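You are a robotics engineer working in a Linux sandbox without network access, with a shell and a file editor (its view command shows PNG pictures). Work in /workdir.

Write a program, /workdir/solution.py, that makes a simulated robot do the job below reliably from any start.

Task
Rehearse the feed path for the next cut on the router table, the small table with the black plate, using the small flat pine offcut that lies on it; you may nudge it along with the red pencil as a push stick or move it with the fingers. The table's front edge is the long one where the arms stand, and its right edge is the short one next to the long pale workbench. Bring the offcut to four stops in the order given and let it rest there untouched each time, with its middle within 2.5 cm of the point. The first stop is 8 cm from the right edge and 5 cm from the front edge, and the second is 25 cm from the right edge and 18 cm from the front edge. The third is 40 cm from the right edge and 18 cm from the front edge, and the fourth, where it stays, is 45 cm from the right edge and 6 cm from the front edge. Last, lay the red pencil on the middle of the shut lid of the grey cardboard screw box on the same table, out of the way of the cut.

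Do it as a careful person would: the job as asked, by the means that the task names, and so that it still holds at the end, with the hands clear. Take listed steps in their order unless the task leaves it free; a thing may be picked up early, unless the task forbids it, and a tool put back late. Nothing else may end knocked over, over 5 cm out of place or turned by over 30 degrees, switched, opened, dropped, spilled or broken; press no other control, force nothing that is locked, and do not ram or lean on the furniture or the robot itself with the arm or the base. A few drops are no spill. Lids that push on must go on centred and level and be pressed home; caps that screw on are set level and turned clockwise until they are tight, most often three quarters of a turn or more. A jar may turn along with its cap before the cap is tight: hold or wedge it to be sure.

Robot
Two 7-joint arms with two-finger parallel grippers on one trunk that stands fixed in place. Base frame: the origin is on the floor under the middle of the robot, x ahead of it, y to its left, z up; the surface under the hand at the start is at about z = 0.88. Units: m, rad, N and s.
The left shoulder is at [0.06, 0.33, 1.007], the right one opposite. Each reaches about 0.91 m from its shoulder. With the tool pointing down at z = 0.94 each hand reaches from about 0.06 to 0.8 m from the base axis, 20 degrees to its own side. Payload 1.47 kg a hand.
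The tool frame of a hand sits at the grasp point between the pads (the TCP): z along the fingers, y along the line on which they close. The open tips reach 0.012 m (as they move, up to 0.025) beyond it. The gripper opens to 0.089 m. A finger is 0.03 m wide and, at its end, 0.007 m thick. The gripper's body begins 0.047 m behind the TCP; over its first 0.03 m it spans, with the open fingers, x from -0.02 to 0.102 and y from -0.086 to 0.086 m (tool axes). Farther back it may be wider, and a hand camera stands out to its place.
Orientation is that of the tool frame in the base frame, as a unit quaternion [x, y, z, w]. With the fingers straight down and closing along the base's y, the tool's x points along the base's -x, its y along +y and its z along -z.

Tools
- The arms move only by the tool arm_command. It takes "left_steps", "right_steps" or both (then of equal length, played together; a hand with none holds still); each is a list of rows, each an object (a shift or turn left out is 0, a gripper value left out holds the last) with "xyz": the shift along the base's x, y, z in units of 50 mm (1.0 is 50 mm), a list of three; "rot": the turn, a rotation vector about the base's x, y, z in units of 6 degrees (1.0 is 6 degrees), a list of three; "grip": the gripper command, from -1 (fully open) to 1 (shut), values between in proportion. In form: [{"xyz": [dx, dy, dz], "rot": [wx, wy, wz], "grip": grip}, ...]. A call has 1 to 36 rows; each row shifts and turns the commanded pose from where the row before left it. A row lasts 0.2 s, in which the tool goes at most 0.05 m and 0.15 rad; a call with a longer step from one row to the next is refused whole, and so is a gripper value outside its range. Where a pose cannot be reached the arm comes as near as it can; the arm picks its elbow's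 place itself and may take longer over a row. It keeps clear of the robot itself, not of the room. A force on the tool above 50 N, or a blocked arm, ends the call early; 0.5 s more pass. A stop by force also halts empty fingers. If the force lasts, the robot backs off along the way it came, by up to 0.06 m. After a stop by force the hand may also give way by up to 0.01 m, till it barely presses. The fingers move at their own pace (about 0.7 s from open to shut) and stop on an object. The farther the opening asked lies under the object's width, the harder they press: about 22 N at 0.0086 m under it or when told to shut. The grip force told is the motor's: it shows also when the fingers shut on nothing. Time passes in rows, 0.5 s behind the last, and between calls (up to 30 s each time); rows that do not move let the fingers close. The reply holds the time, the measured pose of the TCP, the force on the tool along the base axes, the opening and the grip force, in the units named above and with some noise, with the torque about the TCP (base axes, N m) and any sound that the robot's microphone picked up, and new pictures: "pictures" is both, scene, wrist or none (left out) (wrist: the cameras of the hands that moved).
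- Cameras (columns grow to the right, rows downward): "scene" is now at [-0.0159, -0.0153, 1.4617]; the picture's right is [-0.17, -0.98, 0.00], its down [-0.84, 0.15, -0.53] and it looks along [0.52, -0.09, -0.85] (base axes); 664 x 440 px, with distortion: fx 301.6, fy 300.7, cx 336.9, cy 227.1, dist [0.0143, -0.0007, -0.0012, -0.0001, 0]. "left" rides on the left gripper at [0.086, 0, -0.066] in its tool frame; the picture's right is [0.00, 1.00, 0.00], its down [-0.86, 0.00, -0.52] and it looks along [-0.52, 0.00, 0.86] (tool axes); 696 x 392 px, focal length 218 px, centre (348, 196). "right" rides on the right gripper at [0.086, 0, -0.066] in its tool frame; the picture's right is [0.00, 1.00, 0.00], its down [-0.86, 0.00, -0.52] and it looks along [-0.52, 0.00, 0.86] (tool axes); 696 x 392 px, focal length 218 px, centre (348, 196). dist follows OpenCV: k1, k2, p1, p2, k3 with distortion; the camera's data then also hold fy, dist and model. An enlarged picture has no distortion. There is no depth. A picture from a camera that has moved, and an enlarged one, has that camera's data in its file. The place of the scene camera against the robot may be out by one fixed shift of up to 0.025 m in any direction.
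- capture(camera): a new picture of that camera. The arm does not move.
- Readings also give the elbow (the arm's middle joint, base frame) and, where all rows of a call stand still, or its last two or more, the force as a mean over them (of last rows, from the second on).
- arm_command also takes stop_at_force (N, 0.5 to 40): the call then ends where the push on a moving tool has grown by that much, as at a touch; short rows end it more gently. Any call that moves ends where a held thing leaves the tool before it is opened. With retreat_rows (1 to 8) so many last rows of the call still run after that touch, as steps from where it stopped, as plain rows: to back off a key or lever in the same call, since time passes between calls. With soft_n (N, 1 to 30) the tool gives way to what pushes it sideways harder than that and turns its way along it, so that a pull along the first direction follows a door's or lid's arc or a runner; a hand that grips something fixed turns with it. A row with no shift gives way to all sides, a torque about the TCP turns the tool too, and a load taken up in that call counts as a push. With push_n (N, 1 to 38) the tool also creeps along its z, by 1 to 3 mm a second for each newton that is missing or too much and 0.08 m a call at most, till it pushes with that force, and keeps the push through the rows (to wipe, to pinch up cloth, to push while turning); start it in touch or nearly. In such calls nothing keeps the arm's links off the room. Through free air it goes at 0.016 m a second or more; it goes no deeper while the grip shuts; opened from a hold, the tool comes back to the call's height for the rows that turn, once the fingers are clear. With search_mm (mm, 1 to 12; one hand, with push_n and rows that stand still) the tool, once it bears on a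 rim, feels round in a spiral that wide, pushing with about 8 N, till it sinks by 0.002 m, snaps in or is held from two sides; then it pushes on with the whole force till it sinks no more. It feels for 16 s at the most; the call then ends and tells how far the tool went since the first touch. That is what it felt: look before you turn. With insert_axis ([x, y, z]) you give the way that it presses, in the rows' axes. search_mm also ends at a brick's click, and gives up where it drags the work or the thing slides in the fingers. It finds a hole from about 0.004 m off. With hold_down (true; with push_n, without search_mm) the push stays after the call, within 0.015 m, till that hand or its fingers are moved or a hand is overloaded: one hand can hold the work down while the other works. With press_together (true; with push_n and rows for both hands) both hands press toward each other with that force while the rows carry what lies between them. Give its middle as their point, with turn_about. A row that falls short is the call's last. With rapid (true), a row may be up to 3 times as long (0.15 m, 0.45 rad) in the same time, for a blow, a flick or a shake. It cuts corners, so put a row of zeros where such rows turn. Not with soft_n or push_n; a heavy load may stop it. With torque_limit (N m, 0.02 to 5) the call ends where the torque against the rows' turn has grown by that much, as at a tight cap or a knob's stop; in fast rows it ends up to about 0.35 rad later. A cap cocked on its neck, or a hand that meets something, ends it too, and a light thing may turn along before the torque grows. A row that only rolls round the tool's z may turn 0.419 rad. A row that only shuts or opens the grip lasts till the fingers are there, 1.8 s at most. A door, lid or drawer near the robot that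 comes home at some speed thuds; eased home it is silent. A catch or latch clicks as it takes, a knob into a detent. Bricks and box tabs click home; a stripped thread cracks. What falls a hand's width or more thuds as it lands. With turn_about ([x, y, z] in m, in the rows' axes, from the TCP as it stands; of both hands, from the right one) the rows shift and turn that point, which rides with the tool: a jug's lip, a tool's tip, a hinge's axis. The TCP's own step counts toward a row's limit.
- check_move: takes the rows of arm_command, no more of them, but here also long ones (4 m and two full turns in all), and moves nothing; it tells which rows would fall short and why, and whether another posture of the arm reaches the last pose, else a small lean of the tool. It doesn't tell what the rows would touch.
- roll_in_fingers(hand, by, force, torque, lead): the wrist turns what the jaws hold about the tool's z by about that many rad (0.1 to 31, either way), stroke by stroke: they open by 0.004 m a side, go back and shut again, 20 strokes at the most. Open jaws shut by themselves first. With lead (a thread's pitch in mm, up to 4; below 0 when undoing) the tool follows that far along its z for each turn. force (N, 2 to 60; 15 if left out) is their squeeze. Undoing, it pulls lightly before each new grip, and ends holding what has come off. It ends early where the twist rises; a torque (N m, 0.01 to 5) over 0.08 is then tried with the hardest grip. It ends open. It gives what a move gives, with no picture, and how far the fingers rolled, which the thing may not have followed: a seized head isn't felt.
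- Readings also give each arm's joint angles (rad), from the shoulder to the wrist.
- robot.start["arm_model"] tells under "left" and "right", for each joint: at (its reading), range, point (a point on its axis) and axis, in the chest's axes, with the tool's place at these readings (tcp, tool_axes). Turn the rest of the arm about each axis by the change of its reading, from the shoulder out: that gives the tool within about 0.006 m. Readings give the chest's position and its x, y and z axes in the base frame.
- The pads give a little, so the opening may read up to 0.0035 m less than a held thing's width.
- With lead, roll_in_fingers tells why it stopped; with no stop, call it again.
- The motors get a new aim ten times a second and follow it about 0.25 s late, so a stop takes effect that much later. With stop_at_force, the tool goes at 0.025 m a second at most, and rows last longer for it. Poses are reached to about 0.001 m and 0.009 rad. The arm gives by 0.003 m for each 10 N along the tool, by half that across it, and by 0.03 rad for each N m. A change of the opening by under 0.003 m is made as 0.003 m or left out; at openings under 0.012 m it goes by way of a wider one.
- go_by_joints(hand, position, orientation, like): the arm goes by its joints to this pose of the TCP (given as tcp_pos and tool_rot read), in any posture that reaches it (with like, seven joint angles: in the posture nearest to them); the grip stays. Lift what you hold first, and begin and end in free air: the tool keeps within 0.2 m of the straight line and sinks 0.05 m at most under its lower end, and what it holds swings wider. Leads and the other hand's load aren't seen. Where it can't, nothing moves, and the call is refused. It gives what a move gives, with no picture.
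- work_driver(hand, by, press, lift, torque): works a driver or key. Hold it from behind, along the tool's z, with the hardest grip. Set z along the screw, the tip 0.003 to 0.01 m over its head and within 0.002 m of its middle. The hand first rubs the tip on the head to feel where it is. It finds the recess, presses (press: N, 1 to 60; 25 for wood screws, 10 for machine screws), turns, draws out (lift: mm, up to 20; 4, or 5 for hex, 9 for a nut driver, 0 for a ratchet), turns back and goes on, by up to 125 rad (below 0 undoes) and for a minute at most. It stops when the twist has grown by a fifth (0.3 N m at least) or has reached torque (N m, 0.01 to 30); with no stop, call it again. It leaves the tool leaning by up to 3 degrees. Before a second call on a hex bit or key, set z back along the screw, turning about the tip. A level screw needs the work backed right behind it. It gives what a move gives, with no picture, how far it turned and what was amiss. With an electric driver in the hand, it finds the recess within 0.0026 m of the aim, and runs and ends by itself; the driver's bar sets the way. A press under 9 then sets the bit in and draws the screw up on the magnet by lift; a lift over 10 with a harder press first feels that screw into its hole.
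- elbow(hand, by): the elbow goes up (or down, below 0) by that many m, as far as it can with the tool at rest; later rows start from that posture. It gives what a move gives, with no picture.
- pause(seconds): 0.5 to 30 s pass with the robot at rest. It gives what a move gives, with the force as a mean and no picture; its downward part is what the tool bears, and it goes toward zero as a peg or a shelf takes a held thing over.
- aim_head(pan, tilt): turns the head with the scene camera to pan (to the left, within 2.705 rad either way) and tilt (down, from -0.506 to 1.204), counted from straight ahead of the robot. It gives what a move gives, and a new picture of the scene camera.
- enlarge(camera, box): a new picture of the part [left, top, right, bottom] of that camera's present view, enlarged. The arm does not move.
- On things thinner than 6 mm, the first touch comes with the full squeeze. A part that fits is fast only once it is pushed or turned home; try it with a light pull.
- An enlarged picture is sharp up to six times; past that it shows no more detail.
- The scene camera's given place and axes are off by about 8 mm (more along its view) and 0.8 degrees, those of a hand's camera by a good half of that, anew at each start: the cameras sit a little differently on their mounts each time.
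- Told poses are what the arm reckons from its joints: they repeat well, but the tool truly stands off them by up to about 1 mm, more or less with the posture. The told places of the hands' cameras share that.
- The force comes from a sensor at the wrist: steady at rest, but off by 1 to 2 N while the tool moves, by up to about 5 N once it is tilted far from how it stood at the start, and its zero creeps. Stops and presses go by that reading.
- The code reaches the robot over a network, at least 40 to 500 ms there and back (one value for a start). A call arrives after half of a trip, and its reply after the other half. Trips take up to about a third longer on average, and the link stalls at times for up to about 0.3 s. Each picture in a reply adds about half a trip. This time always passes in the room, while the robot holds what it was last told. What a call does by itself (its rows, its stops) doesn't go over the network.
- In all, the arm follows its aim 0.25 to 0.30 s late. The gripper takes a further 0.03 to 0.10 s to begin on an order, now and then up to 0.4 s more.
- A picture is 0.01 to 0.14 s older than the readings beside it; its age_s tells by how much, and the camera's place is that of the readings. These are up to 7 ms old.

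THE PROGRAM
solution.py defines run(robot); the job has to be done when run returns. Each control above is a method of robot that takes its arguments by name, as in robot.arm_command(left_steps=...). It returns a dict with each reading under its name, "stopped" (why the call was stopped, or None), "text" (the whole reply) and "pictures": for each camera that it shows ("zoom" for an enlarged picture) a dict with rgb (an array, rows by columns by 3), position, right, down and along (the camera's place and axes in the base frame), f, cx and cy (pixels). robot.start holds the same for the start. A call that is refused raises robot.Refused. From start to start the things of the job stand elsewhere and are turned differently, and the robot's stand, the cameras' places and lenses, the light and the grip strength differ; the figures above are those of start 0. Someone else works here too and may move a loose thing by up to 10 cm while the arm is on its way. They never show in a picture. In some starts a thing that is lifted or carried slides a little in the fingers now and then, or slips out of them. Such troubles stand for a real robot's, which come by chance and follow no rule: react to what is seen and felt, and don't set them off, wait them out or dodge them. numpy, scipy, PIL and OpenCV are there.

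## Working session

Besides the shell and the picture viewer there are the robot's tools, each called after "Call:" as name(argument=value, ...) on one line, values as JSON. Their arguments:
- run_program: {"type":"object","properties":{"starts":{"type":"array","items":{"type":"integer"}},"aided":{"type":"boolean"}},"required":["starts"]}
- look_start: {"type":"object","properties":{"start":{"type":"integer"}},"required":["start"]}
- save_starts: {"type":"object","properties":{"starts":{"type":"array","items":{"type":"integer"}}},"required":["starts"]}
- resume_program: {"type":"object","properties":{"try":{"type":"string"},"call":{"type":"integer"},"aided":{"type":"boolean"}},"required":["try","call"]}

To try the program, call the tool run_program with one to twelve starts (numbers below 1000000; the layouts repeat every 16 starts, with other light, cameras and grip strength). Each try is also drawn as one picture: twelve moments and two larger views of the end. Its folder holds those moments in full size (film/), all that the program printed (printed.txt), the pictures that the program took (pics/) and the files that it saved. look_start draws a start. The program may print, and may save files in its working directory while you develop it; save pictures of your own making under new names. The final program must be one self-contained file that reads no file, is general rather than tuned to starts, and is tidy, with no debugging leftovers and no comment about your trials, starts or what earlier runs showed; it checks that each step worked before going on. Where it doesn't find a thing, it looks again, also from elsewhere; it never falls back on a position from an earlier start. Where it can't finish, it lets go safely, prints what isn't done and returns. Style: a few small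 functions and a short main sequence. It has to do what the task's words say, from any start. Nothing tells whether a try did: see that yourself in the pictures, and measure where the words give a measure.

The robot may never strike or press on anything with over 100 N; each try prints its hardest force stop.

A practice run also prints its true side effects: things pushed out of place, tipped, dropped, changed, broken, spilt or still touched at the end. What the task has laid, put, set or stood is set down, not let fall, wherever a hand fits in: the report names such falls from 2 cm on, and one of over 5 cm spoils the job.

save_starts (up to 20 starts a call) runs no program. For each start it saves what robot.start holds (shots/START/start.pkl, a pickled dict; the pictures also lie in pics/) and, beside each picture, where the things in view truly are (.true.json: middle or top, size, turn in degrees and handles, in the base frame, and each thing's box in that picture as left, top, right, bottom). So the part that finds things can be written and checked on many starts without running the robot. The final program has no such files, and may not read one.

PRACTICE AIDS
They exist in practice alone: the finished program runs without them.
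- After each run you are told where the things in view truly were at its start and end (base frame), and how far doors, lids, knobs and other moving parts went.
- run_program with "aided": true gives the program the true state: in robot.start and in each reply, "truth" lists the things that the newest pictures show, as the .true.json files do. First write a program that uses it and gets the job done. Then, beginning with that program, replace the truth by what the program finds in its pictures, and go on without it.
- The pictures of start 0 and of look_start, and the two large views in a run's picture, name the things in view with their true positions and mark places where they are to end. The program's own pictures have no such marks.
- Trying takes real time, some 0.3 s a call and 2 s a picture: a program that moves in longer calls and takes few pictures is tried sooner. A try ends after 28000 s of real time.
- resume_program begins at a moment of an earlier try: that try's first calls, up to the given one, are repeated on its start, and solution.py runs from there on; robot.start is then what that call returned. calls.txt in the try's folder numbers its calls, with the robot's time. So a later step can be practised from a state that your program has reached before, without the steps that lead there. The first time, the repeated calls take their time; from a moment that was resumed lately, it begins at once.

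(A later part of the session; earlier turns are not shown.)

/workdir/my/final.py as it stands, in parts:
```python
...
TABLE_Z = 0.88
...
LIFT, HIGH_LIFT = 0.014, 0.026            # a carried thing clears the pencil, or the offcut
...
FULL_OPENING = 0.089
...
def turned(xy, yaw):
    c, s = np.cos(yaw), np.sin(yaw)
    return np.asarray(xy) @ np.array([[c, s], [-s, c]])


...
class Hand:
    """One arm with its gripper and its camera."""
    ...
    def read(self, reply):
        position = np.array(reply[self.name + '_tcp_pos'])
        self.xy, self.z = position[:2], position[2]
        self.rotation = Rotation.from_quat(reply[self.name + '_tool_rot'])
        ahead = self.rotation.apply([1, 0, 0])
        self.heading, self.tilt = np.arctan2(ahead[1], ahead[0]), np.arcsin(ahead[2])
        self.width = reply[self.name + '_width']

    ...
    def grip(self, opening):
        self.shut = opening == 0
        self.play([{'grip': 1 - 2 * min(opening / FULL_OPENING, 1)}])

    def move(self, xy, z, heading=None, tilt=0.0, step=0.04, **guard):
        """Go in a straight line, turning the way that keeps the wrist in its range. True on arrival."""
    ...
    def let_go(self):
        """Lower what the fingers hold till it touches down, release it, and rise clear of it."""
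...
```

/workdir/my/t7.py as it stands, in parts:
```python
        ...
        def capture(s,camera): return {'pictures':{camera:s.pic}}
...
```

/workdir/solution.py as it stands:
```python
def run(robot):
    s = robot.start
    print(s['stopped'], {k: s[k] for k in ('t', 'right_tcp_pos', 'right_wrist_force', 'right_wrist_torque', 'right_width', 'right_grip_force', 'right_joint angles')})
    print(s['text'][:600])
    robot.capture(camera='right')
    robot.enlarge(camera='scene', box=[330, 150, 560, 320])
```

Call:
resume_program(try="020_start1026", call=59, aided=true)

```text
start 1026: the program ran to its end; ended at 104 s after 2 calls; force stops 0; side effects: none; picture: runs/022_start1026/film.png
truly, at the start (base frame, m): pine scrap middle [0.554, 0.047, 0.889], turned 93.0 degrees; router table front edge top [0.25, 0.05, 0.88], turned -90.0 degrees; black insert plate top [0.4, 0.05, 0.88], turned -90.0 degrees; router table top top [0.4, 0.05, 0.88], turned -90.0 degrees; pencil middle [0.287, -0.154, 0.884], turned -49.0 degrees; screw box lid middle [0.601, -0.239, 0.945], turned to -0.0 degrees (shut 0.0, open 150.0); front right corner plate screw middle [0.337, -0.093, 0.873], slid to -0.0 (shut 0.0, open 0.008); screw box middle [0.592, -0.238, 0.912], turned -96.0 degrees; front left middle plate screw middle [0.338, 0.099, 0.873], slid to -0.0 (shut 0.0, open 0.008); cream driver bit middle [0.557, 0.183, 0.909], turned to -0.0 degrees (shut 0.0, open 360.0); front right middle plate screw middle [0.337, 0.003, 0.873], slid to -0.0 (shut 0.0, open 0.008); cream driver trigger middle [0.61, 0.235, 0.911], slid to -0.0 (shut 0.0, open 0.008); impact driver middle [0.633, 0.248, 0.915], turned -85.0 degrees; thick pine board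 middle [0.39, -0.61, 0.897], turned -87.0 degrees; grey rag middle [0.617, -0.567, 0.908], its own corners [[0.582, -0.505, 0.885], [0.681, -0.577, 0.887], [0.522, -0.68, 0.915], [0.654, -0.543, 0.944]], 20% lying open; five amp hour battery middle [0.616, 0.36, 0.917], turned -85.0 degrees
truly, at the end (base frame, m): pine scrap middle [0.32, -0.136, 0.889], turned 93.0 degrees; router table front edge top [0.25, 0.05, 0.88], turned -90.0 degrees; black insert plate top [0.4, 0.05, 0.88], turned -90.0 degrees; router table top top [0.4, 0.05, 0.88], turned -90.0 degrees; pencil middle [0.262, -0.048, 0.884], turned 90.0 degrees; screw box lid middle [0.601, -0.239, 0.945], turned to -0.0 degrees (shut 0.0, open 150.0); front right corner plate screw middle [0.337, -0.093, 0.873], slid to 0.0 (shut 0.0, open 0.008); front right middle plate screw middle [0.337, 0.003, 0.873], slid to -0.0 (shut 0.0, open 0.008); right side plate screw middle [0.45, -0.093, 0.873], slid to -0.0 (shut 0.0, open 0.008); back right corner plate screw middle [0.562, -0.093, 0.873], slid to -0.0 (shut 0.0, open 0.008); back right middle plate screw middle [0.562, 0.004, 0.873], slid to -0.0 (shut 0.0, open 0.008); screw box middle [0.592, -0.238, 0.912], turned -96.0 degrees; five amp hour battery middle [0.616, 0.36, 0.917], turned -85.0 degrees; cream driver bit middle [0.557, 0.183, 0.909], turned to -0.0 degrees (shut 0.0, open 360.0); cream driver trigger middle [0.61, 0.235, 0.911], slid to -0.0 (shut 0.0, open 0.008); impact driver middle [0.633, 0.248, 0.915], turned -85.0 degrees
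truly, parts that move: screw box lid turns from 0 (shut) to 150 (open) degrees: -0 at the start, -0 to -0 on the way, -0 at the end; front right corner plate screw slides from 0 (shut) to 8 (open) mm: -0 at the start, -0 to -0 on the way, 0 at the end; front left middle plate screw slides from 0 (shut) to 8 (open) mm: -0 at the start, -0 to -0 on the way, -0 at the end; cream driver bit turns from 0 (shut) to 360 (open) degrees: -0 at the start, -0 to -0 on the way, -0 at the end; front right middle plate screw slides from 0 (shut) to 8 (open) mm: -0 at the start, -0 to -0 on the way, -0 at the end; cream driver trigger slides from 0 (shut) to 8 (open) mm: -0 at the start, -0 to -0 on the way, -0 at the end; router speed dial turns from 0 (shut) to 240 (open) degrees: 120 at the start, 120 to 120 on the way, 120 at the end; router switch slides from 0 (shut) to 9 (open) mm: -0 at the start, -0 to -0 on the way, -0 at the end
stopped in row 13 (right hand): the held thing left the tool; the commanded pose is now the measured one {'t': 103.8, 'right_tcp_pos': [0.2989, -0.1524, 0.9221], 'right_wrist_force': [0.7, 0.0, 0.1], 'right_wrist_torque': [-0.01, 0.11, 0.01], 'right_width': 0.0, 'right_grip_force': 23.0, 'right_joint angles': [-1.585, 0.834, 2.323, 2.649, -0.625, 1.203, -0.4]}
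t: 103.8
left_tcp_pos: [0.3599, 0.4494, 1.18]
left_tool_rot: [0.98, 0.198, 0.001, -0.002]
left_wrist_force: [0.5, 0.1, -0.6]
left_wrist_torque: [-0.02, 0.07, 0.0]
left_width: 0.0887
left_grip_force: 0.1
left_joint angles: [-0.389, -0.445, 0.009, 1.85, 0.0, 1.735, 0.019]
left_elbow: [-0.0119, 0.2999, 1.2941]
right_tcp_pos: [0.2989, -0.1524, 0.9221]
right_tool_rot: [0.703, 0.711, 0.005, 0.002]
right_wrist_force: [0.7, 0.0, 0.1]
right_wrist_torque: [-0.01, 0.11, 0.01]
right_width: 0.0
right_grip_force: 23.0
right_joint angles: [-1.585, 0.834, 2.323, 2.649, -0.625, 1.203, -0.4]
right_elbow: [0.096
```

Call:
resume_program(try="020_start1026", call=123, aided=true)

```text
start 1026: the program ran to its end; ended at 203 s after 2 calls; force stops 0; side effects: scrap was dropped, not set down; picture: runs/023_start1026/film.png
truly, at the start (base frame, m): pine scrap middle [0.554, 0.047, 0.889], turned 93.0 degrees; router table front edge top [0.25, 0.05, 0.88], turned -90.0 degrees; black insert plate top [0.4, 0.05, 0.88], turned -90.0 degrees; router table top top [0.4, 0.05, 0.88], turned -90.0 degrees; pencil middle [0.287, -0.154, 0.884], turned -49.0 degrees; screw box lid middle [0.601, -0.239, 0.945], turned to -0.0 degrees (shut 0.0, open 150.0); front right corner plate screw middle [0.337, -0.093, 0.873], slid to -0.0 (shut 0.0, open 0.008); screw box middle [0.592, -0.238, 0.912], turned -96.0 degrees; front left middle plate screw middle [0.338, 0.099, 0.873], slid to -0.0 (shut 0.0, open 0.008); cream driver bit middle [0.557, 0.183, 0.909], turned to -0.0 degrees (shut 0.0, open 360.0); front right middle plate screw middle [0.337, 0.003, 0.873], slid to -0.0 (shut 0.0, open 0.008); cream driver trigger middle [0.61, 0.235, 0.911], slid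 to -0.0 (shut 0.0, open 0.008); impact driver middle [0.633, 0.248, 0.915], turned -85.0 degrees; thick pine board middle [0.39, -0.61, 0.897], turned -87.0 degrees; grey rag middle [0.617, -0.567, 0.908], its own corners [[0.582, -0.505, 0.885], [0.681, -0.577, 0.887], [0.522, -0.68, 0.915], [0.654, -0.543, 0.944]], 20% lying open; five amp hour battery middle [0.616, 0.36, 0.917], turned -85.0 degrees
truly, at the end (base frame, m): pine scrap middle [0.251, -0.226, 0.889], turned 92.0 degrees; router table front edge top [0.25, 0.05, 0.88], turned -90.0 degrees; black insert plate top [0.4, 0.05, 0.88], turned -90.0 degrees; router table top top [0.4, 0.05, 0.88], turned -90.0 degrees; pencil middle [0.262, -0.048, 0.884], turned 90.0 degrees; screw box lid middle [0.601, -0.239, 0.945], turned to -0.0 degrees (shut 0.0, open 150.0); front right corner plate screw middle [0.337, -0.093, 0.873], slid to -0.0 (shut 0.0, open 0.008); right side plate screw middle [0.45, -0.093, 0.873], slid to -0.0 (shut 0.0, open 0.008); front right middle plate screw middle [0.337, 0.003, 0.873], slid to -0.0 (shut 0.0, open 0.008); back right corner plate screw middle [0.562, -0.093, 0.873], slid to -0.0 (shut 0.0, open 0.008); back right middle plate screw middle [0.562, 0.004, 0.873], slid to -0.0 (shut 0.0, open 0.008); screw box middle [0.592, -0.238, 0.912], turned -96.0 degrees; cream driver bit middle [0.557, 0.183, 0.909], turned to -0.0 degrees (shut 0.0, open 360.0); back left corner plate screw middle [0.561, 0.194, 0.876], slid to 0.003 (shut 0.0, open 0.008); five amp hour battery middle [0.616, 0.36, 0.917], turned -85.0 degrees; cream driver trigger middle [0.61, 0.235, 0.911], slid to -0.0 (shut 0.0, open 0.008)
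truly, parts that move: screw box lid turns from 0 (shut) to 150 (open) degrees: -0 at the start, -0 to -0 on the way, -0 at the end; front right corner plate screw slides from 0 (shut) to 8 (open) mm: -0 at the start, -0 to -0 on the way, -0 at the end; front left middle plate screw slides from 0 (shut) to 8 (open) mm: -0 at the start, -0 to -0 on the way, -0 at the end; cream driver bit turns from 0 (shut) to 360 (open) degrees: -0 at the start, -0 to -0 on the way, -0 at the end; front right middle plate screw slides from 0 (shut) to 8 (open) mm: -0 at the start, -0 to -0 on the way, -0 at the end; cream driver trigger slides from 0 (shut) to 8 (open) mm: -0 at the start, -0 to -0 on the way, -0 at the end; back right middle plate screw slides from 0 (shut) to 8 (open) mm: -0 at the start, -0 to -0 on the way, -0 at the end; back left corner plate screw slides from 0 (shut) to 8 (open) mm: 3 at the start, 3 to 3 on the way, 3 at the end
None {'t': 202.7, 'right_tcp_pos': [0.3469, -0.1079, 0.9508], 'right_wrist_force': [-0.1, 0.2, 0.0], 'right_wrist_torque': [-0.04, -0.02, 0.01], 'right_width': 0.0, 'right_grip_force': 23.0, 'right_joint angles': [-1.353, 0.712, 2.155, 2.419, -0.6, 1.199, -0.176]}
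t: 202.7
left_tcp_pos: [0.3599, 0.4495, 1.1799]
left_tool_rot: [0.98, 0.198, 0.0, -0.003]
left_wrist_force: [0.5, 0.0, -0.3]
left_wrist_torque: [0.0, 0.07, 0.0]
left_width: 0.0887
left_grip_force: 0.1
left_joint angles: [-0.387, -0.445, 0.009, 1.85, -0.002, 1.733, 0.019]
left_elbow: [-0.0129, 0.2999, 1.2941]
right_tcp_pos: [0.3469, -0.1079, 0.9508]
right_tool_rot: [0.785, 0.62, 0.013, -0.015]
right_wrist_force: [-0.1, 0.2, 0.0]
right_wrist_torque: [-0.04, -0.02, 0.01]
right_width: 0.0
right_grip_force: 23.0
right_joint angles: [-1.353, 0.712, 2.155, 2.419, -0.6, 1.199, -0.176]
right_elbow: [0.
```

```bash
cd /workdir && cp my/final.py solution.py && cat runs/020_start1026/pics/144_right.json | head -40; python3 - <<'EOF'
from PIL import Image
import glob,json
fs=sorted(glob.glob('runs/020_start1026/pics/*_right.png'))
for f in fs:
    j=json.load(open(f[:-3]+'json')); print(f[-13:], j.get('t'), j['position'])
d='runs/020_start1026/'
ims=[Image.open(d+'film/08_203s.png').convert('RGB'),Image.open(d+'film/05_104s.png').convert('RGB')]
print([i.size for i in ims])
W=Image.new('RGB',(1400,900))
for k,i in enumerate(ims):
    w,h=i.size; W.paste(i.crop((int(w*.45),int(h*.35),int(w*.85),int(h*.8))).resize((700,500),Image.LANCZOS),(700*k,0))
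for k,n in enumerate(['144','158']):
    W.paste(Image.open(d+'pics/%s_right.png'%n),(700*k,500))
W.save('my/v1026.png')
EOF
```

```text
{"position": [0.254, -0.1377, 1.0012], "right": [1.0, -0.003, -0.0036], "down": [-0.0007, -0.8575, 0.5144], "along": [-0.0047, -0.5144, -0.8575], "f": 217.8, "cx": 348.0, "cy": 196.0, "age_s": 0.018}000_right.png None [0.2966, -0.2597, 1.1478]
007_right.png None [0.3766, -0.1012, 1.268]
009_right.png None [0.4133, -0.1167, 1.2452]
012_right.png None [0.2819, -0.1064, 1.268]
015_right.png None [0.3764, -0.1016, 1.2882]
017_right.png None [0.3765, -0.1027, 1.2879]
020_right.png None [0.346, -0.2266, 1.0556]
025_right.png None [0.3441, -0.224, 1.0002]
031_right.png None [0.3764, -0.1018, 1.2884]
033_right.png None [0.3768, -0.1005, 1.2879]
036_right.png None [0.3657, -0.2874, 1.0561]
041_right.png None [0.3641, -0.2842, 1.0012]
057_right.png None [0.3765, -0.1024, 1.2891]
060_right.png None [0.3762, -0.102, 1.2876]
063_right.png None [0.5469, 0.1318, 1.0549]
068_right.png None [0.546, 0.1297, 0.9999]
082_right.png None [0.3775, -0.1008, 1.2886]
084_right.png None [0.377, -0.1027, 1.2882]
087_right.png None [0.2593, 0.0422, 1.0561]
091_right.png None [0.2588, 0.0409, 0.9996]
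107_right.png None [0.3768, -0.1017, 1.2891]
109_right.png None [0.3759, -0.1022, 1.2889]
111_right.png None [0.3132, -0.0505, 1.0546]
116_right.png None [0.3139, -0.0545, 1.0002]
131_right.png None [0.3773, -0.1023, 1.2886]
135_right.png None [0.3759, -0.1028, 1.2884]
137_right.png None [0.3772, -0.1018, 1.2877]
139_right.png None [0.2517, -0.1375, 1.0551]
144_right.png None [0.254, -0.1377, 1.0012]
158_right.png None [0.3767, -0.1016, 1.2882]
160_right.png None [0.3763, -0.1016, 1.2882]
163_right.png None [0.3164, -0.0526, 1.0546]
167_right.png None [0.3155, -0.0522, 1.0011]
182_right.png None [0.3761, -0.1031, 1.2875]
185_right.png None [0.3775, -0.1022, 1.2885]
187_right.png None [0.3757, -0.1018, 1.2875]
189_right.png None [0.3804, 0.0334, 1.0564]
194_right.png None [0.3823, 0.0307, 1.0002]
208_right.png None [0.3759, -0.1025, 1.2889]
211_right.png None [0.3764, -0.1028, 1.2886]
213_right.png None [0.3764, -0.1028, 1.2885]
216_right.png None [0.3793, 0.1856, 1.0548]
220_right.png None [0.3817, 0.1808, 1.0008]
234_right.png None [0.3769, -0.1019, 1.2884]
237_right.png None [0.3758, -0.1031, 1.2883]
240_right.png None [0.4139, -0.1148, 1.2656]
242_right.png None [0.6107, -0.1565, 1.1205]
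243_right.png None [0.6101, -0.1567, 1.1207]
245_right.png None [0.3766, -0.1023, 1.2875]
247_right.png None [0.4739, 0.0438, 1.056]
252_right.png None [0.472, 0.0397, 1.0015]
268_right.png None [0.6098, -0.1568, 1.1194]
269_right.png None [0.6099, -0.157, 1.1199]
271_right.png None [0.3765, -0.1032, 1.289]
[(640, 400), (640, 400)]
```

View /workdir/my/v1026.png

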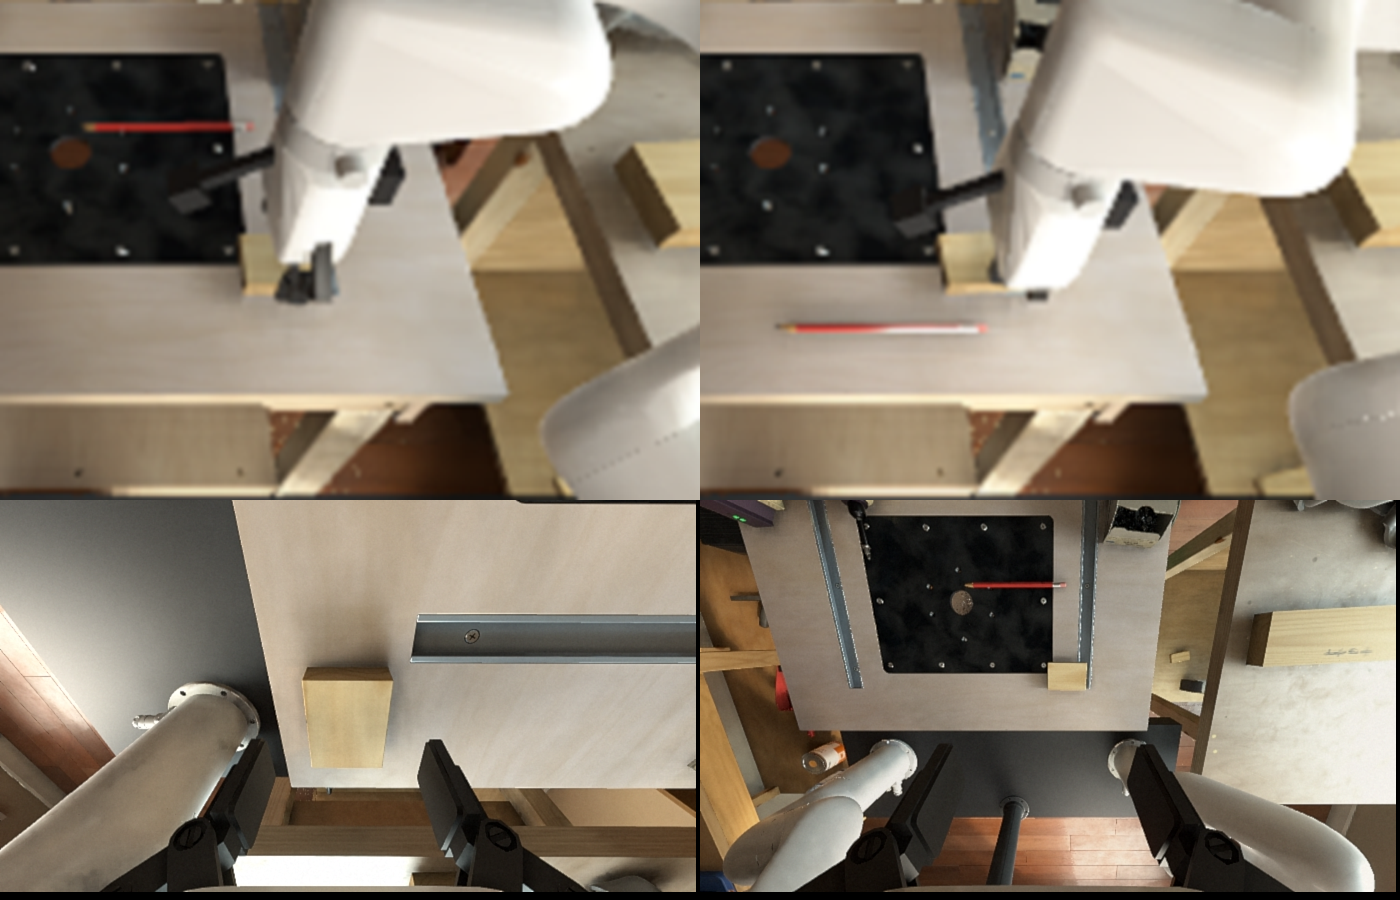

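```bash
cd /workdir && grep -n "stopped\|SHORT" runs/021_start1026/trace.txt | cut -c1-260; sed -n 1,200p runs/021_start1026/trace.txt | grep -n "w=0.04" | cut -c1-200 | head -40
cat > solution.py <<'EOF'
def run(robot):
    s = robot.start
    print(s['stopped'], {k: s[k] for k in ('t', 'right_tcp_pos', 'right_tool_rot', 'right_wrist_force', 'right_wrist_torque', 'right_width', 'right_grip_force', 'right_joint angles', 'right_elbow')})
    print(s['text'][-400:])
    robot.capture(camera='right')
    robot.enlarge(camera='scene', box=[330, 150, 560, 320])
EOF
```

```text
25:arm r n=13 3 t=55.8 pos=[0.2652, -0.0424, 0.9055] w=0.0077 gf=27.7 F=[0.2, 0.1, 0.6] q=[0.007, -0.506, 0.899, 2.527, 0.469, 0.998, -0.997] stopped in row 13 (right hand): the force on the tool changed by as much as was asked; the commanded pose now lies on 
46:arm r n=12 3 t=90.1 pos=[0.2535, -0.2226, 0.905] w=0.0500 gf=28.0 F=[0.2, 0.2, 0.6] q=[-1.808, 1.194, 2.4, 2.869, -0.693, 1.396, -0.422] stopped in row 12 (right hand): the force on the tool changed by as much as was asked; the commanded pose now lies on th
70:arm r n=12 3 t=126.7 pos=[0.3851, -0.0528, 0.9065] w=0.0500 gf=27.9 F=[-0.4, -0.2, 0.8] q=[-0.792, 0.937, 1.768, 2.22, -0.949, 1.337, -0.154] stopped in row 11 (right hand): the force on the tool changed by as much as was asked; the commanded pose now lies 
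71:  SHORT of [ 0.386 -0.054] 0.902
94:arm r n=8  t=160.8 pos=[0.3843, 0.0778, 0.9223] w=0.0000 gf=22.0 F=[-0.1, -0.1, 0.9] q=[-0.26, 0.86, 1.517, 1.847, -0.887, 1.353, -0.079] stopped in row 8 (right hand): the held thing left the tool; the commanded pose is now the measured one
95:  SHORT of [0.384 0.096] 0.920
96:arm r n=1  t=161.6 pos=[0.3849, 0.0774, 0.952] w=0.0000 gf=21.1 F=[-0.1, -0.1, 0.4] q=[-0.267, 0.827, 1.555, 1.801, -0.841, 1.403, -0.103] stopped in row 1 (right hand): the held thing left the tool; the commanded pose is now the measured one
115:arm r n=13 3 t=190.1 pos=[0.3841, 0.0965, 0.9102] w=0.0500 gf=28.5 F=[-0.5, -0.3, 1.1] q=[-0.173, 0.84, 1.428, 1.806, -0.862, 1.306, -0.094] stopped in row 10 (right hand): the force on the tool changed by as much as was asked; the commanded pose now lies 
116:  SHORT of [0.383 0.096] 0.902
140:arm r n=12 3 t=227.1 pos=[0.2639, 0.147, 0.9063] w=0.0500 gf=27.7 F=[-0.3, 0.3, 0.1] q=[0.028, 0.73, 1.396, 1.892, -0.777, 1.22, 0.131] stopped in row 12 (right hand): the force on the tool changed by as much as was asked; the commanded pose now lies on th
141:  SHORT of [0.264 0.146] 0.902
172:arm r n=36 3 t=281.9 pos=[0.6009, -0.2415, 0.9734] w=0.0068 gf=27.5 F=[0.0, 0.3, 0.6] q=[-0.827, 1.269, 1.854, 1.604, -1.248, 1.824, -0.604] stopped in row 11 (right hand): the force on the tool changed by as much as was asked; the commanded pose now lies 
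173:  SHORT of [ 0.601 -0.24 ] 0.902
```

Call:
resume_program(try="020_start1026", call=123)

```text
start 1026: the program ran to its end; ended at 203 s after 2 calls; force stops 0; side effects: scrap was dropped, not set down; picture: runs/024_start1026/film.png
truly, at the start (base frame, m): pine scrap middle [0.554, 0.047, 0.889], turned 93.0 degrees; router table front edge top [0.25, 0.05, 0.88], turned -90.0 degrees; black insert plate top [0.4, 0.05, 0.88], turned -90.0 degrees; router table top top [0.4, 0.05, 0.88], turned -90.0 degrees; pencil middle [0.287, -0.154, 0.884], turned -49.0 degrees; screw box lid middle [0.601, -0.239, 0.945], turned to -0.0 degrees (shut 0.0, open 150.0); front right corner plate screw middle [0.337, -0.093, 0.873], slid to -0.0 (shut 0.0, open 0.008); screw box middle [0.592, -0.238, 0.912], turned -96.0 degrees; front left middle plate screw middle [0.338, 0.099, 0.873], slid to -0.0 (shut 0.0, open 0.008); cream driver bit middle [0.557, 0.183, 0.909], turned to -0.0 degrees (shut 0.0, open 360.0); front right middle plate screw middle [0.337, 0.003, 0.873], slid to -0.0 (shut 0.0, open 0.008); cream driver trigger middle [0.61, 0.235, 0.911], slid to -0.0 (shut 0.0, open 0.008); impact driver middle [0.633, 0.248, 0.915], turned -85.0 degrees; thick pine board middle [0.39, -0.61, 0.897], turned -87.0 degrees; grey rag middle [0.617, -0.567, 0.908], its own corners [[0.582, -0.505, 0.885], [0.681, -0.577, 0.887], [0.522, -0.68, 0.915], [0.654, -0.543, 0.944]], 20% lying open; five amp hour battery middle [0.616, 0.36, 0.917], turned -85.0 degrees
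truly, at the end (base frame, m): pine scrap middle [0.251, -0.226, 0.889], turned 92.0 degrees; router table front edge top [0.25, 0.05, 0.88], turned -90.0 degrees; black insert plate top [0.4, 0.05, 0.88], turned -90.0 degrees; router table top top [0.4, 0.05, 0.88], turned -90.0 degrees; pencil middle [0.262, -0.048, 0.884], turned 90.0 degrees; screw box lid middle [0.601, -0.239, 0.945], turned to -0.0 degrees (shut 0.0, open 150.0); front right corner plate screw middle [0.337, -0.093, 0.873], slid to -0.0 (shut 0.0, open 0.008); right side plate screw middle [0.45, -0.093, 0.873], slid to -0.0 (shut 0.0, open 0.008); front right middle plate screw middle [0.337, 0.003, 0.873], slid to -0.0 (shut 0.0, open 0.008); back right corner plate screw middle [0.562, -0.093, 0.873], slid to -0.0 (shut 0.0, open 0.008); back right middle plate screw middle [0.562, 0.004, 0.873], slid to -0.0 (shut 0.0, open 0.008); screw box middle [0.592, -0.238, 0.912], turned -96.0 degrees; cream driver bit middle [0.557, 0.183, 0.909], turned to -0.0 degrees (shut 0.0, open 360.0); back left corner plate screw middle [0.561, 0.194, 0.876], slid to 0.003 (shut 0.0, open 0.008); five amp hour battery middle [0.616, 0.36, 0.917], turned -85.0 degrees; cream driver trigger middle [0.61, 0.235, 0.911], slid to -0.0 (shut 0.0, open 0.008)
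truly, parts that move: screw box lid turns from 0 (shut) to 150 (open) degrees: -0 at the start, -0 to -0 on the way, -0 at the end; front right corner plate screw slides from 0 (shut) to 8 (open) mm: -0 at the start, -0 to -0 on the way, -0 at the end; front left middle plate screw slides from 0 (shut) to 8 (open) mm: -0 at the start, -0 to -0 on the way, -0 at the end; cream driver bit turns from 0 (shut) to 360 (open) degrees: -0 at the start, -0 to -0 on the way, -0 at the end; front right middle plate screw slides from 0 (shut) to 8 (open) mm: -0 at the start, -0 to -0 on the way, -0 at the end; cream driver trigger slides from 0 (shut) to 8 (open) mm: -0 at the start, -0 to -0 on the way, -0 at the end; back left corner plate screw slides from 0 (shut) to 8 (open) mm: 3 at the start, 3 to 3 on the way, 3 at the end; right side plate screw slides from 0 (shut) to 8 (open) mm: -0 at the start, -0 to -0 on the way, -0 at the end
None {'t': 202.7, 'right_tcp_pos': [0.3469, -0.1079, 0.9508], 'right_tool_rot': [0.785, 0.62, 0.013, -0.015], 'right_wrist_force': [-0.1, 0.2, 0.0], 'right_wrist_torque': [-0.04, -0.02, 0.01], 'right_width': 0.0, 'right_grip_force': 23.0, 'right_joint angles': [-1.353, 0.712, 2.155, 2.419, -0.6, 1.199, -0.176], 'right_elbow': [0.139, -0.4859, 1.2479]}
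0.1, 0.2, 0.0]
right_wrist_torque: [-0.04, -0.02, 0.01]
right_width: 0.0
right_grip_force: 23.0
right_joint angles: [-1.353, 0.712, 2.155, 2.419, -0.6, 1.199, -0.176]
right_elbow: [0.139, -0.4859, 1.2479]
right joints allow a turn about the tool's z of: [3.665, -3.316]
chest position: [-0.0, 0.0001, 1.007]
chest axes: [[1.0, 0.0, 0.0], [0.0, 1.0, 0.0], [0.0, 0.0, 1.0]]
head pan, tilt: [0.0, 0.951]
```

```bash
cd /workdir
python3 - <<'EOF'
src=open('/workdir/my/final.py').read()
src+='''

def run(robot):
    h = Hand(robot, 'right'); h.shut = True
    def tell(tag):
        r = robot.capture(camera='right')
        T = [t for t in r.get('truth') or [] if t['name'] == 'pine scrap']
        print(tag, r['t'], r['right_tcp_pos'], r['right_wrist_force'], r['right_wrist_torque'], r['right_width'], T and {k: T[0][k] for k in T[0] if k not in ('name', 'box')})
    tell('start')
    a, b = h.xy.copy(), np.array([0.254, -0.222])
    robot.pause(seconds=3)
    tell('paused')
    for k in range(3):
        for p in (b, a):
            ok = h.move(p, 0.92, np.pi / 2, step=0.02)
            tell(ok)
            if not ok: return
'''
open('/workdir/solution.py','w').write(src)
EOF
```

```text
(no output)
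```

Call:
resume_program(try="020_start1026", call=58, aided=true)

```text
start 1026: the program crashed; ended at 101 s after 1 calls; force stops 0; side effects: scrap is still touched; picture: runs/025_start1026/film.png
truly, at the start (base frame, m): pine scrap middle [0.554, 0.047, 0.889], turned 93.0 degrees; router table front edge top [0.25, 0.05, 0.88], turned -90.0 degrees; black insert plate top [0.4, 0.05, 0.88], turned -90.0 degrees; router table top top [0.4, 0.05, 0.88], turned -90.0 degrees; pencil middle [0.287, -0.154, 0.884], turned -49.0 degrees; screw box lid middle [0.601, -0.239, 0.945], turned to -0.0 degrees (shut 0.0, open 150.0); front right corner plate screw middle [0.337, -0.093, 0.873], slid to -0.0 (shut 0.0, open 0.008); screw box middle [0.592, -0.238, 0.912], turned -96.0 degrees; front left middle plate screw middle [0.338, 0.099, 0.873], slid to -0.0 (shut 0.0, open 0.008); cream driver bit middle [0.557, 0.183, 0.909], turned to -0.0 degrees (shut 0.0, open 360.0); front right middle plate screw middle [0.337, 0.003, 0.873], slid to -0.0 (shut 0.0, open 0.008); cream driver trigger middle [0.61, 0.235, 0.911], slid to -0.0 (shut 0.0, open 0.008); impact driver middle [0.633, 0.248, 0.915], turned -85.0 degrees; thick pine board middle [0.39, -0.61, 0.897], turned -87.0 degrees; grey rag middle [0.617, -0.567, 0.908], its own corners [[0.582, -0.505, 0.885], [0.681, -0.577, 0.887], [0.522, -0.68, 0.915], [0.654, -0.543, 0.944]], 20% lying open; five amp hour battery middle [0.616, 0.36, 0.917], turned -85.0 degrees
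truly, at the end (base frame, m): pine scrap middle [0.424, 0.047, 0.903], turned 93.0 degrees; router table front edge top [0.25, 0.05, 0.88], turned -90.0 degrees; black insert plate top [0.4, 0.05, 0.88], turned -90.0 degrees; router table top top [0.4, 0.05, 0.88], turned -90.0 degrees; pencil middle [0.262, -0.048, 0.884], turned 90.0 degrees; screw box lid middle [0.601, -0.239, 0.945], turned to -0.0 degrees (shut 0.0, open 150.0); front right middle plate screw middle [0.337, 0.003, 0.873], slid to -0.0 (shut 0.0, open 0.008); front left middle plate screw middle [0.338, 0.099, 0.873], slid to -0.0 (shut 0.0, open 0.008); back right middle plate screw middle [0.562, 0.004, 0.873], slid to -0.0 (shut 0.0, open 0.008); back left middle plate screw middle [0.561, 0.098, 0.873], slid to -0.0 (shut 0.0, open 0.008); cream driver bit middle [0.557, 0.183, 0.909], turned to -0.0 degrees (shut 0.0, open 360.0); cream driver trigger middle [0.61, 0.235, 0.911], slid to -0.0 (shut 0.0, open 0.008); impact driver middle [0.633, 0.248, 0.915], turned -85.0 degrees; screw box middle [0.592, -0.238, 0.912], turned -96.0 degrees; five amp hour battery middle [0.616, 0.36, 0.917], turned -85.0 degrees
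truly, parts that move: screw box lid turns from 0 (shut) to 150 (open) degrees: -0 at the start, -0 to -0 on the way, -0 at the end; front right corner plate screw slides from 0 (shut) to 8 (open) mm: -0 at the start, -0 to -0 on the way, -0 at the end; front left middle plate screw slides from 0 (shut) to 8 (open) mm: -0 at the start, -0 to -0 on the way, -0 at the end; cream driver bit turns from 0 (shut) to 360 (open) degrees: -0 at the start, -0 to -0 on the way, -0 at the end; front right middle plate screw slides from 0 (shut) to 8 (open) mm: -0 at the start, -0 to -0 on the way, -0 at the end; cream driver trigger slides from 0 (shut) to 8 (open) mm: -0 at the start, -0 to -0 on the way, -0 at the end; router speed dial turns from 0 (shut) to 240 (open) degrees: 120 at the start, 120 to 120 on the way, 120 at the end; router switch slides from 0 (shut) to 9 (open) mm: -0 at the start, -0 to -0 on the way, -0 at the end
Traceback (most recent call last):
  File "solution.py", line 497, in run
    tell('start')
    ~~~~^^^^^^^^^
  File "solution.py", line 496, in tell
    print(tag, r['t'], r['right_tcp_pos'], r['right_wrist_force'], r['right_wrist_torque'], r['right_width'], T and {k: T[0][k] for k in T[0] if k not in ('name', 'box')})
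               ~^^^^^
KeyError: 't'
```

```bash
cd /workdir && sed -i "s/        r = robot.capture(camera='right')\n//" solution.py && python3 - <<'EOF'
s=open('/workdir/solution.py').read()
s=s.replace("        r = robot.capture(camera='right')\n","        r = robot.arm_command(right_steps=[{}], pictures='wrist')\n")
open('/workdir/solution.py','w').write(s)
EOF
tail -20 solution.py
```

```text
        if hand.holding:
            hand.let_go()
        hand.park()


def run(robot):
    h = Hand(robot, 'right'); h.shut = True
    def tell(tag):
        r = robot.arm_command(right_steps=[{}], pictures='wrist')
        T = [t for t in r.get('truth') or [] if t['name'] == 'pine scrap']
        print(tag, r['t'], r['right_tcp_pos'], r['right_wrist_force'], r['right_wrist_torque'], r['right_width'], T and {k: T[0][k] for k in T[0] if k not in ('name', 'box')})
    tell('start')
    a, b = h.xy.copy(), np.array([0.254, -0.222])
    robot.pause(seconds=3)
    tell('paused')
    for k in range(3):
        for p in (b, a):
            ok = h.move(p, 0.92, np.pi / 2, step=0.02)
            tell(ok)
            if not ok: return
```

Call:
resume_program(try="020_start1026", call=58, aided=true)

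```text
start 1026: the program ran to its end; ended at 134 s after 15 calls; force stops 0; side effects: scrap is still touched; picture: runs/026_start1026/film.png
truly, at the start (base frame, m): pine scrap middle [0.554, 0.047, 0.889], turned 93.0 degrees; router table front edge top [0.25, 0.05, 0.88], turned -90.0 degrees; black insert plate top [0.4, 0.05, 0.88], turned -90.0 degrees; router table top top [0.4, 0.05, 0.88], turned -90.0 degrees; pencil middle [0.287, -0.154, 0.884], turned -49.0 degrees; screw box lid middle [0.601, -0.239, 0.945], turned to -0.0 degrees (shut 0.0, open 150.0); front right corner plate screw middle [0.337, -0.093, 0.873], slid to -0.0 (shut 0.0, open 0.008); screw box middle [0.592, -0.238, 0.912], turned -96.0 degrees; front left middle plate screw middle [0.338, 0.099, 0.873], slid to -0.0 (shut 0.0, open 0.008); cream driver bit middle [0.557, 0.183, 0.909], turned to -0.0 degrees (shut 0.0, open 360.0); front right middle plate screw middle [0.337, 0.003, 0.873], slid to -0.0 (shut 0.0, open 0.008); cream driver trigger middle [0.61, 0.235, 0.911], slid to -0.0 (shut 0.0, open 0.008); impact driver middle [0.633, 0.248, 0.915], turned -85.0 degrees; thick pine board middle [0.39, -0.61, 0.897], turned -87.0 degrees; grey rag middle [0.617, -0.567, 0.908], its own corners [[0.582, -0.505, 0.885], [0.681, -0.577, 0.887], [0.522, -0.68, 0.915], [0.654, -0.543, 0.944]], 20% lying open; five amp hour battery middle [0.616, 0.36, 0.917], turned -85.0 degrees
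truly, at the end (base frame, m): pine scrap middle [0.424, 0.047, 0.902], turned 90.0 degrees; router table front edge top [0.25, 0.05, 0.88], turned -90.0 degrees; black insert plate top [0.4, 0.05, 0.88], turned -90.0 degrees; router table top top [0.4, 0.05, 0.88], turned -90.0 degrees; pencil middle [0.262, -0.048, 0.884], turned 90.0 degrees; screw box lid middle [0.601, -0.239, 0.945], turned to -0.0 degrees (shut 0.0, open 150.0); front right middle plate screw middle [0.337, 0.003, 0.873], slid to -0.0 (shut 0.0, open 0.008); front left middle plate screw middle [0.338, 0.099, 0.873], slid to -0.0 (shut 0.0, open 0.008); back right middle plate screw middle [0.562, 0.004, 0.873], slid to -0.0 (shut 0.0, open 0.008); back left middle plate screw middle [0.561, 0.098, 0.873], slid to -0.0 (shut 0.0, open 0.008); cream driver bit middle [0.557, 0.183, 0.909], turned to -0.0 degrees (shut 0.0, open 360.0); back left corner plate screw middle [0.561, 0.194, 0.876], slid to 0.003 (shut 0.0, open 0.008); cream driver trigger middle [0.61, 0.235, 0.911], slid to -0.0 (shut 0.0, open 0.008); impact driver middle [0.633, 0.248, 0.915], turned -85.0 degrees; screw box middle [0.592, -0.238, 0.912], turned -96.0 degrees; five amp hour battery middle [0.616, 0.36, 0.917], turned -85.0 degrees
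truly, parts that move: screw box lid turns from 0 (shut) to 150 (open) degrees: -0 at the start, -0 to -0 on the way, -0 at the end; front right corner plate screw slides from 0 (shut) to 8 (open) mm: -0 at the start, -0 to -0 on the way, -0 at the end; front left middle plate screw slides from 0 (shut) to 8 (open) mm: -0 at the start, -0 to -0 on the way, -0 at the end; cream driver bit turns from 0 (shut) to 360 (open) degrees: -0 at the start, -0 to -0 on the way, -0 at the end; front right middle plate screw slides from 0 (shut) to 8 (open) mm: -0 at the start, -0 to -0 on the way, -0 at the end; cream driver trigger slides from 0 (shut) to 8 (open) mm: -0 at the start, -0 to -0 on the way, -0 at the end; back right middle plate screw slides from 0 (shut) to 8 (open) mm: -0 at the start, -0 to -0 on the way, -0 at the end; back left middle plate screw slides from 0 (shut) to 8 (open) mm: -0 at the start, -0 to -0 on the way, -0 at the end
start 101.4 [0.4242, 0.0452, 0.92] [0.1, 0.0, -0.8] [-0.01, 0.01, 0.0] 0.05 {'centre': [0.424, 0.047, 0.903], 'size': [0.07, 0.05, 0.018], 'yaw': 93.0, 'tilt': 0, 'foot_top_z': [0.894, 0.912]}
paused 105.8 [0.4242, 0.0451, 0.92] [0.4, 0.0, -1.0] [-0.02, 0.07, 0.0] 0.05 {'centre': [0.424, 0.047, 0.903], 'size': [0.07, 0.05, 0.018], 'yaw': 93.0, 'tilt': 0, 'foot_top_z': [0.894, 0.912]}
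True 110.5 [0.2529, -0.2224, 0.9196] [-0.3, 0.1, 0.1] [-0.02, -0.05, 0.0] 0.05 {'centre': [0.253, -0.221, 0.903], 'size': [0.07, 0.05, 0.018], 'yaw': 90.0, 'tilt': 0, 'foot_top_z': [0.893, 0.912]}
True 115.3 [0.4257, 0.0447, 0.9201] [0.2, -0.1, -0.7] [0.0, 0.03, 0.01] 0.05 {'centre': [0.426, 0.047, 0.903], 'size': [0.07, 0.05, 0.018], 'yaw': 90.0, 'tilt': 0, 'foot_top_z': [0.894, 0.912]}
True 119.9 [0.2526, -0.222, 0.9192] [0.1, 0.0, 0.1] [-0.01, 0.03, 0.0] 0.05 {'centre': [0.252, -0.22, 0.902], 'size': [0.07, 0.05, 0.018], 'yaw': 90.0, 'tilt': 1, 'foot_top_z': [0.893, 0.911]}
True 124.7 [0.4255, 0.0446, 0.9217] [-0.1, -0.2, -0.5] [0.02, -0.01, 0.0] 0.05 {'centre': [0.425, 0.046, 0.904], 'size': [0.07, 0.05, 0.018], 'yaw': 90.0, 'tilt': 0, 'foot_top_z': [0.895, 0.914]}
True 129.3 [0.2546, -0.2226, 0.9193] [-0.2, 0.2, -0.5] [-0.04, -0.01, 0.0] 0.05 {'centre': [0.255, -0.221, 0.902], 'size': [0.07, 0.05, 0.018], 'yaw': 90.0, 'tilt': 1, 'foot_top_z': [0.893, 0.912]}
True 134.0 [0.424, 0.0449, 0.9197] [-0.5, 0.3, -0.2] [-0.06, -0.07, 0.01] 0.05 {'centre': [0.424, 0.047, 0.902], 'size': [0.07, 0.05, 0.018], 'yaw': 90.0, 'tilt': 0, 'foot_top_z': [0.893, 0.911]}
```

```bash
cd /workdir && cp my/final.py solution.py; cat runs/*/trace.txt | grep -o "stopped.*" | sed 's/row [0-9]*/row N/' | cut -c1-110 | sort | uniq -c; grep -H "stopped" runs/*/trace.txt | grep -v "as much as was asked" | grep -v "n=1 " | sed 's/q=\[[^]]*\]//' | cut -c1-190
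```

```text
      3 stopped in row N (left hand): the force on the tool changed by as much as was asked; the commanded pose now li
    264 stopped in row N (right hand): the force on the tool changed by as much as was asked; the commanded pose now l
     18 stopped in row N (right hand): the held thing left the tool; the commanded pose is now the measured one
runs/008_start20/trace.txt:arm r n=11  t=83.3 pos=[0.4319, -0.0561, 0.9228] w=0.0000 gf=15.4 F=[0.3, -0.1, -0.3]  stopped in row 11 (right hand): the held thing left the tool; the commanded 
runs/009_start24/trace.txt:arm r n=11  t=85.1 pos=[0.3153, -0.1442, 0.9222] w=0.0000 gf=20.6 F=[0.5, 0.4, 1.1]  stopped in row 5 (right hand): the held thing left the tool; the commanded pos
runs/009_start24/trace.txt:arm r n=7  t=111.7 pos=[0.3872, -0.0505, 0.9229] w=0.0000 gf=21.9 F=[0.3, 0.4, -0.3]  stopped in row 7 (right hand): the held thing left the tool; the commanded po
runs/009_start24/trace.txt:arm r n=8  t=171.5 pos=[0.3872, 0.0861, 0.9229] w=0.0000 gf=21.6 F=[0.2, 0.3, -0.5]  stopped in row 8 (right hand): the held thing left the tool; the commanded pos
runs/009_start29/trace.txt:arm r n=11  t=50.2 pos=[0.5285, -0.0883, 0.9202] w=0.0000 gf=21.0 F=[-0.1, -0.2, -0.3]  stopped in row 8 (right hand): the held thing left the tool; the commanded 
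runs/009_start31/trace.txt:arm r n=12  t=68.3 pos=[0.2755, -0.2045, 0.9223] w=0.0000 gf=22.3 F=[-0.1, 0.1, -0.1]  stopped in row 11 (right hand): the held thing left the tool; the commanded 
runs/011_start29/trace.txt:arm r n=19  t=343.8 pos=[0.5428, -0.1399, 0.9851] w=0.0000 gf=21.3 F=[-0.1, 0.1, -0.2]  stopped in row 13 (right hand): the held thing left the tool; the commanded
runs/013_start29/trace.txt:arm r n=7  t=417.4 pos=[0.5631, -0.1819, 0.9199] w=0.0000 gf=21.5 F=[0.1, 0.1, -0.1]  stopped in row 5 (right hand): the held thing left the tool; the commanded po
runs/014_start25/trace.txt:arm r n=13  t=579.4 pos=[0.5216, -0.0416, 0.9322] w=0.0000 gf=23.4 F=[1.3, -0.2, 0.3]  stopped in row 13 (right hand): the held thing left the tool; the commanded 
runs/015_start18/trace.txt:arm r n=12  t=792.9 pos=[0.3539, -0.1234, 0.9143] w=0.0000 gf=21.7 F=[0.4, -0.1, -0.1]  stopped in row 8 (right hand): the held thing left the tool; the commanded 
runs/015_start25/trace.txt:arm r n=9  t=86.4 pos=[0.3467, -0.1612, 0.9225] w=0.0000 gf=20.9 F=[0.4, 0.3, 0.2]  stopped in row 6 (right hand): the held thing left the tool; the commanded pose
runs/018_start1011/trace.txt:arm r n=19  t=286.0 pos=[0.3077, -0.1914, 0.9222] w=0.0000 gf=18.7 F=[0.3, 0.1, -0.6]  stopped in row 18 (right hand): the held thing left the tool; the commande
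runs/018_start1011/trace.txt:arm r n=11  t=347.2 pos=[0.3883, -0.1183, 0.9223] w=0.0000 gf=19.1 F=[-0.2, 0.0, 0.1]  stopped in row 7 (right hand): the held thing left the tool; the commanded
runs/018_start1011/trace.txt:arm r n=13 3 t=373.1 pos=[0.4366, -0.0537, 0.9224] w=0.0000 gf=18.9 F=[-0.3, -0.3, 1.4]  stopped in row 1 (right hand): the held thing left the tool; the command
runs/021_start1026/trace.txt:arm r n=8  t=160.8 pos=[0.3843, 0.0778, 0.9223] w=0.0000 gf=22.0 F=[-0.1, -0.1, 0.9]  stopped in row 8 (right hand): the held thing left the tool; the commanded 
```

```bash
cd /workdir
cp my/final.py my/final_v4.py
python3 - <<'EOF'
src=open('/workdir/my/final.py').read()
src+='''

def run(robot):
    h = Hand(robot, 'right'); h.shut = True
    def truth():
        r = robot.arm_command(right_steps=[{}], pictures='wrist')
        T = [t for t in r.get('truth') or [] if t['name'] == 'pine scrap'][0]
        return np.array(T['centre'][:2]), np.radians(T['yaw'])
    a = np.array([0.45, 0.03])
    h.let_go()
    for k, (height, lift) in enumerate([(0.026, 0.014)] * 6 + [(0.030, 0.017)] * 6):
        xy, yaw = truth()
        h.grip(0.08); h.move(xy, 0.96, yaw if np.sin(yaw) > 0 else yaw + np.pi); h.move(xy, TABLE_Z + height, step=0.004, stop_at_force=5); h.grip(0)
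        h.move(xy, TABLE_Z + height + lift); h.move(a, TABLE_Z + height + lift, np.pi / 2, step=0.02)
        if not h.holding:
            print('natural slip', h.z); h.let_go(); continue
        d = (turned([0.4, 0], np.radians([-128, -90, -160][k % 3]))).tolist() + [0]
        rows = [{'xyz': d}, {'xyz': d, 'grip': 1 - 2 * [0.056, 0.060][k % 2] / FULL_OPENING}] + [{'xyz': d, 'grip': 1}] + [{'xyz': d}] * 4
        r = robot.arm_command(right_steps=rows); h.read(r)
        print(height, lift, r['right_tcp_pos'], r['right_width'], r['right_wrist_force'], (r['stopped'] or '')[:90])
        h.let_go()
'''
open('/workdir/solution.py','w').write(src)
EOF
```

```text
(no output)
```

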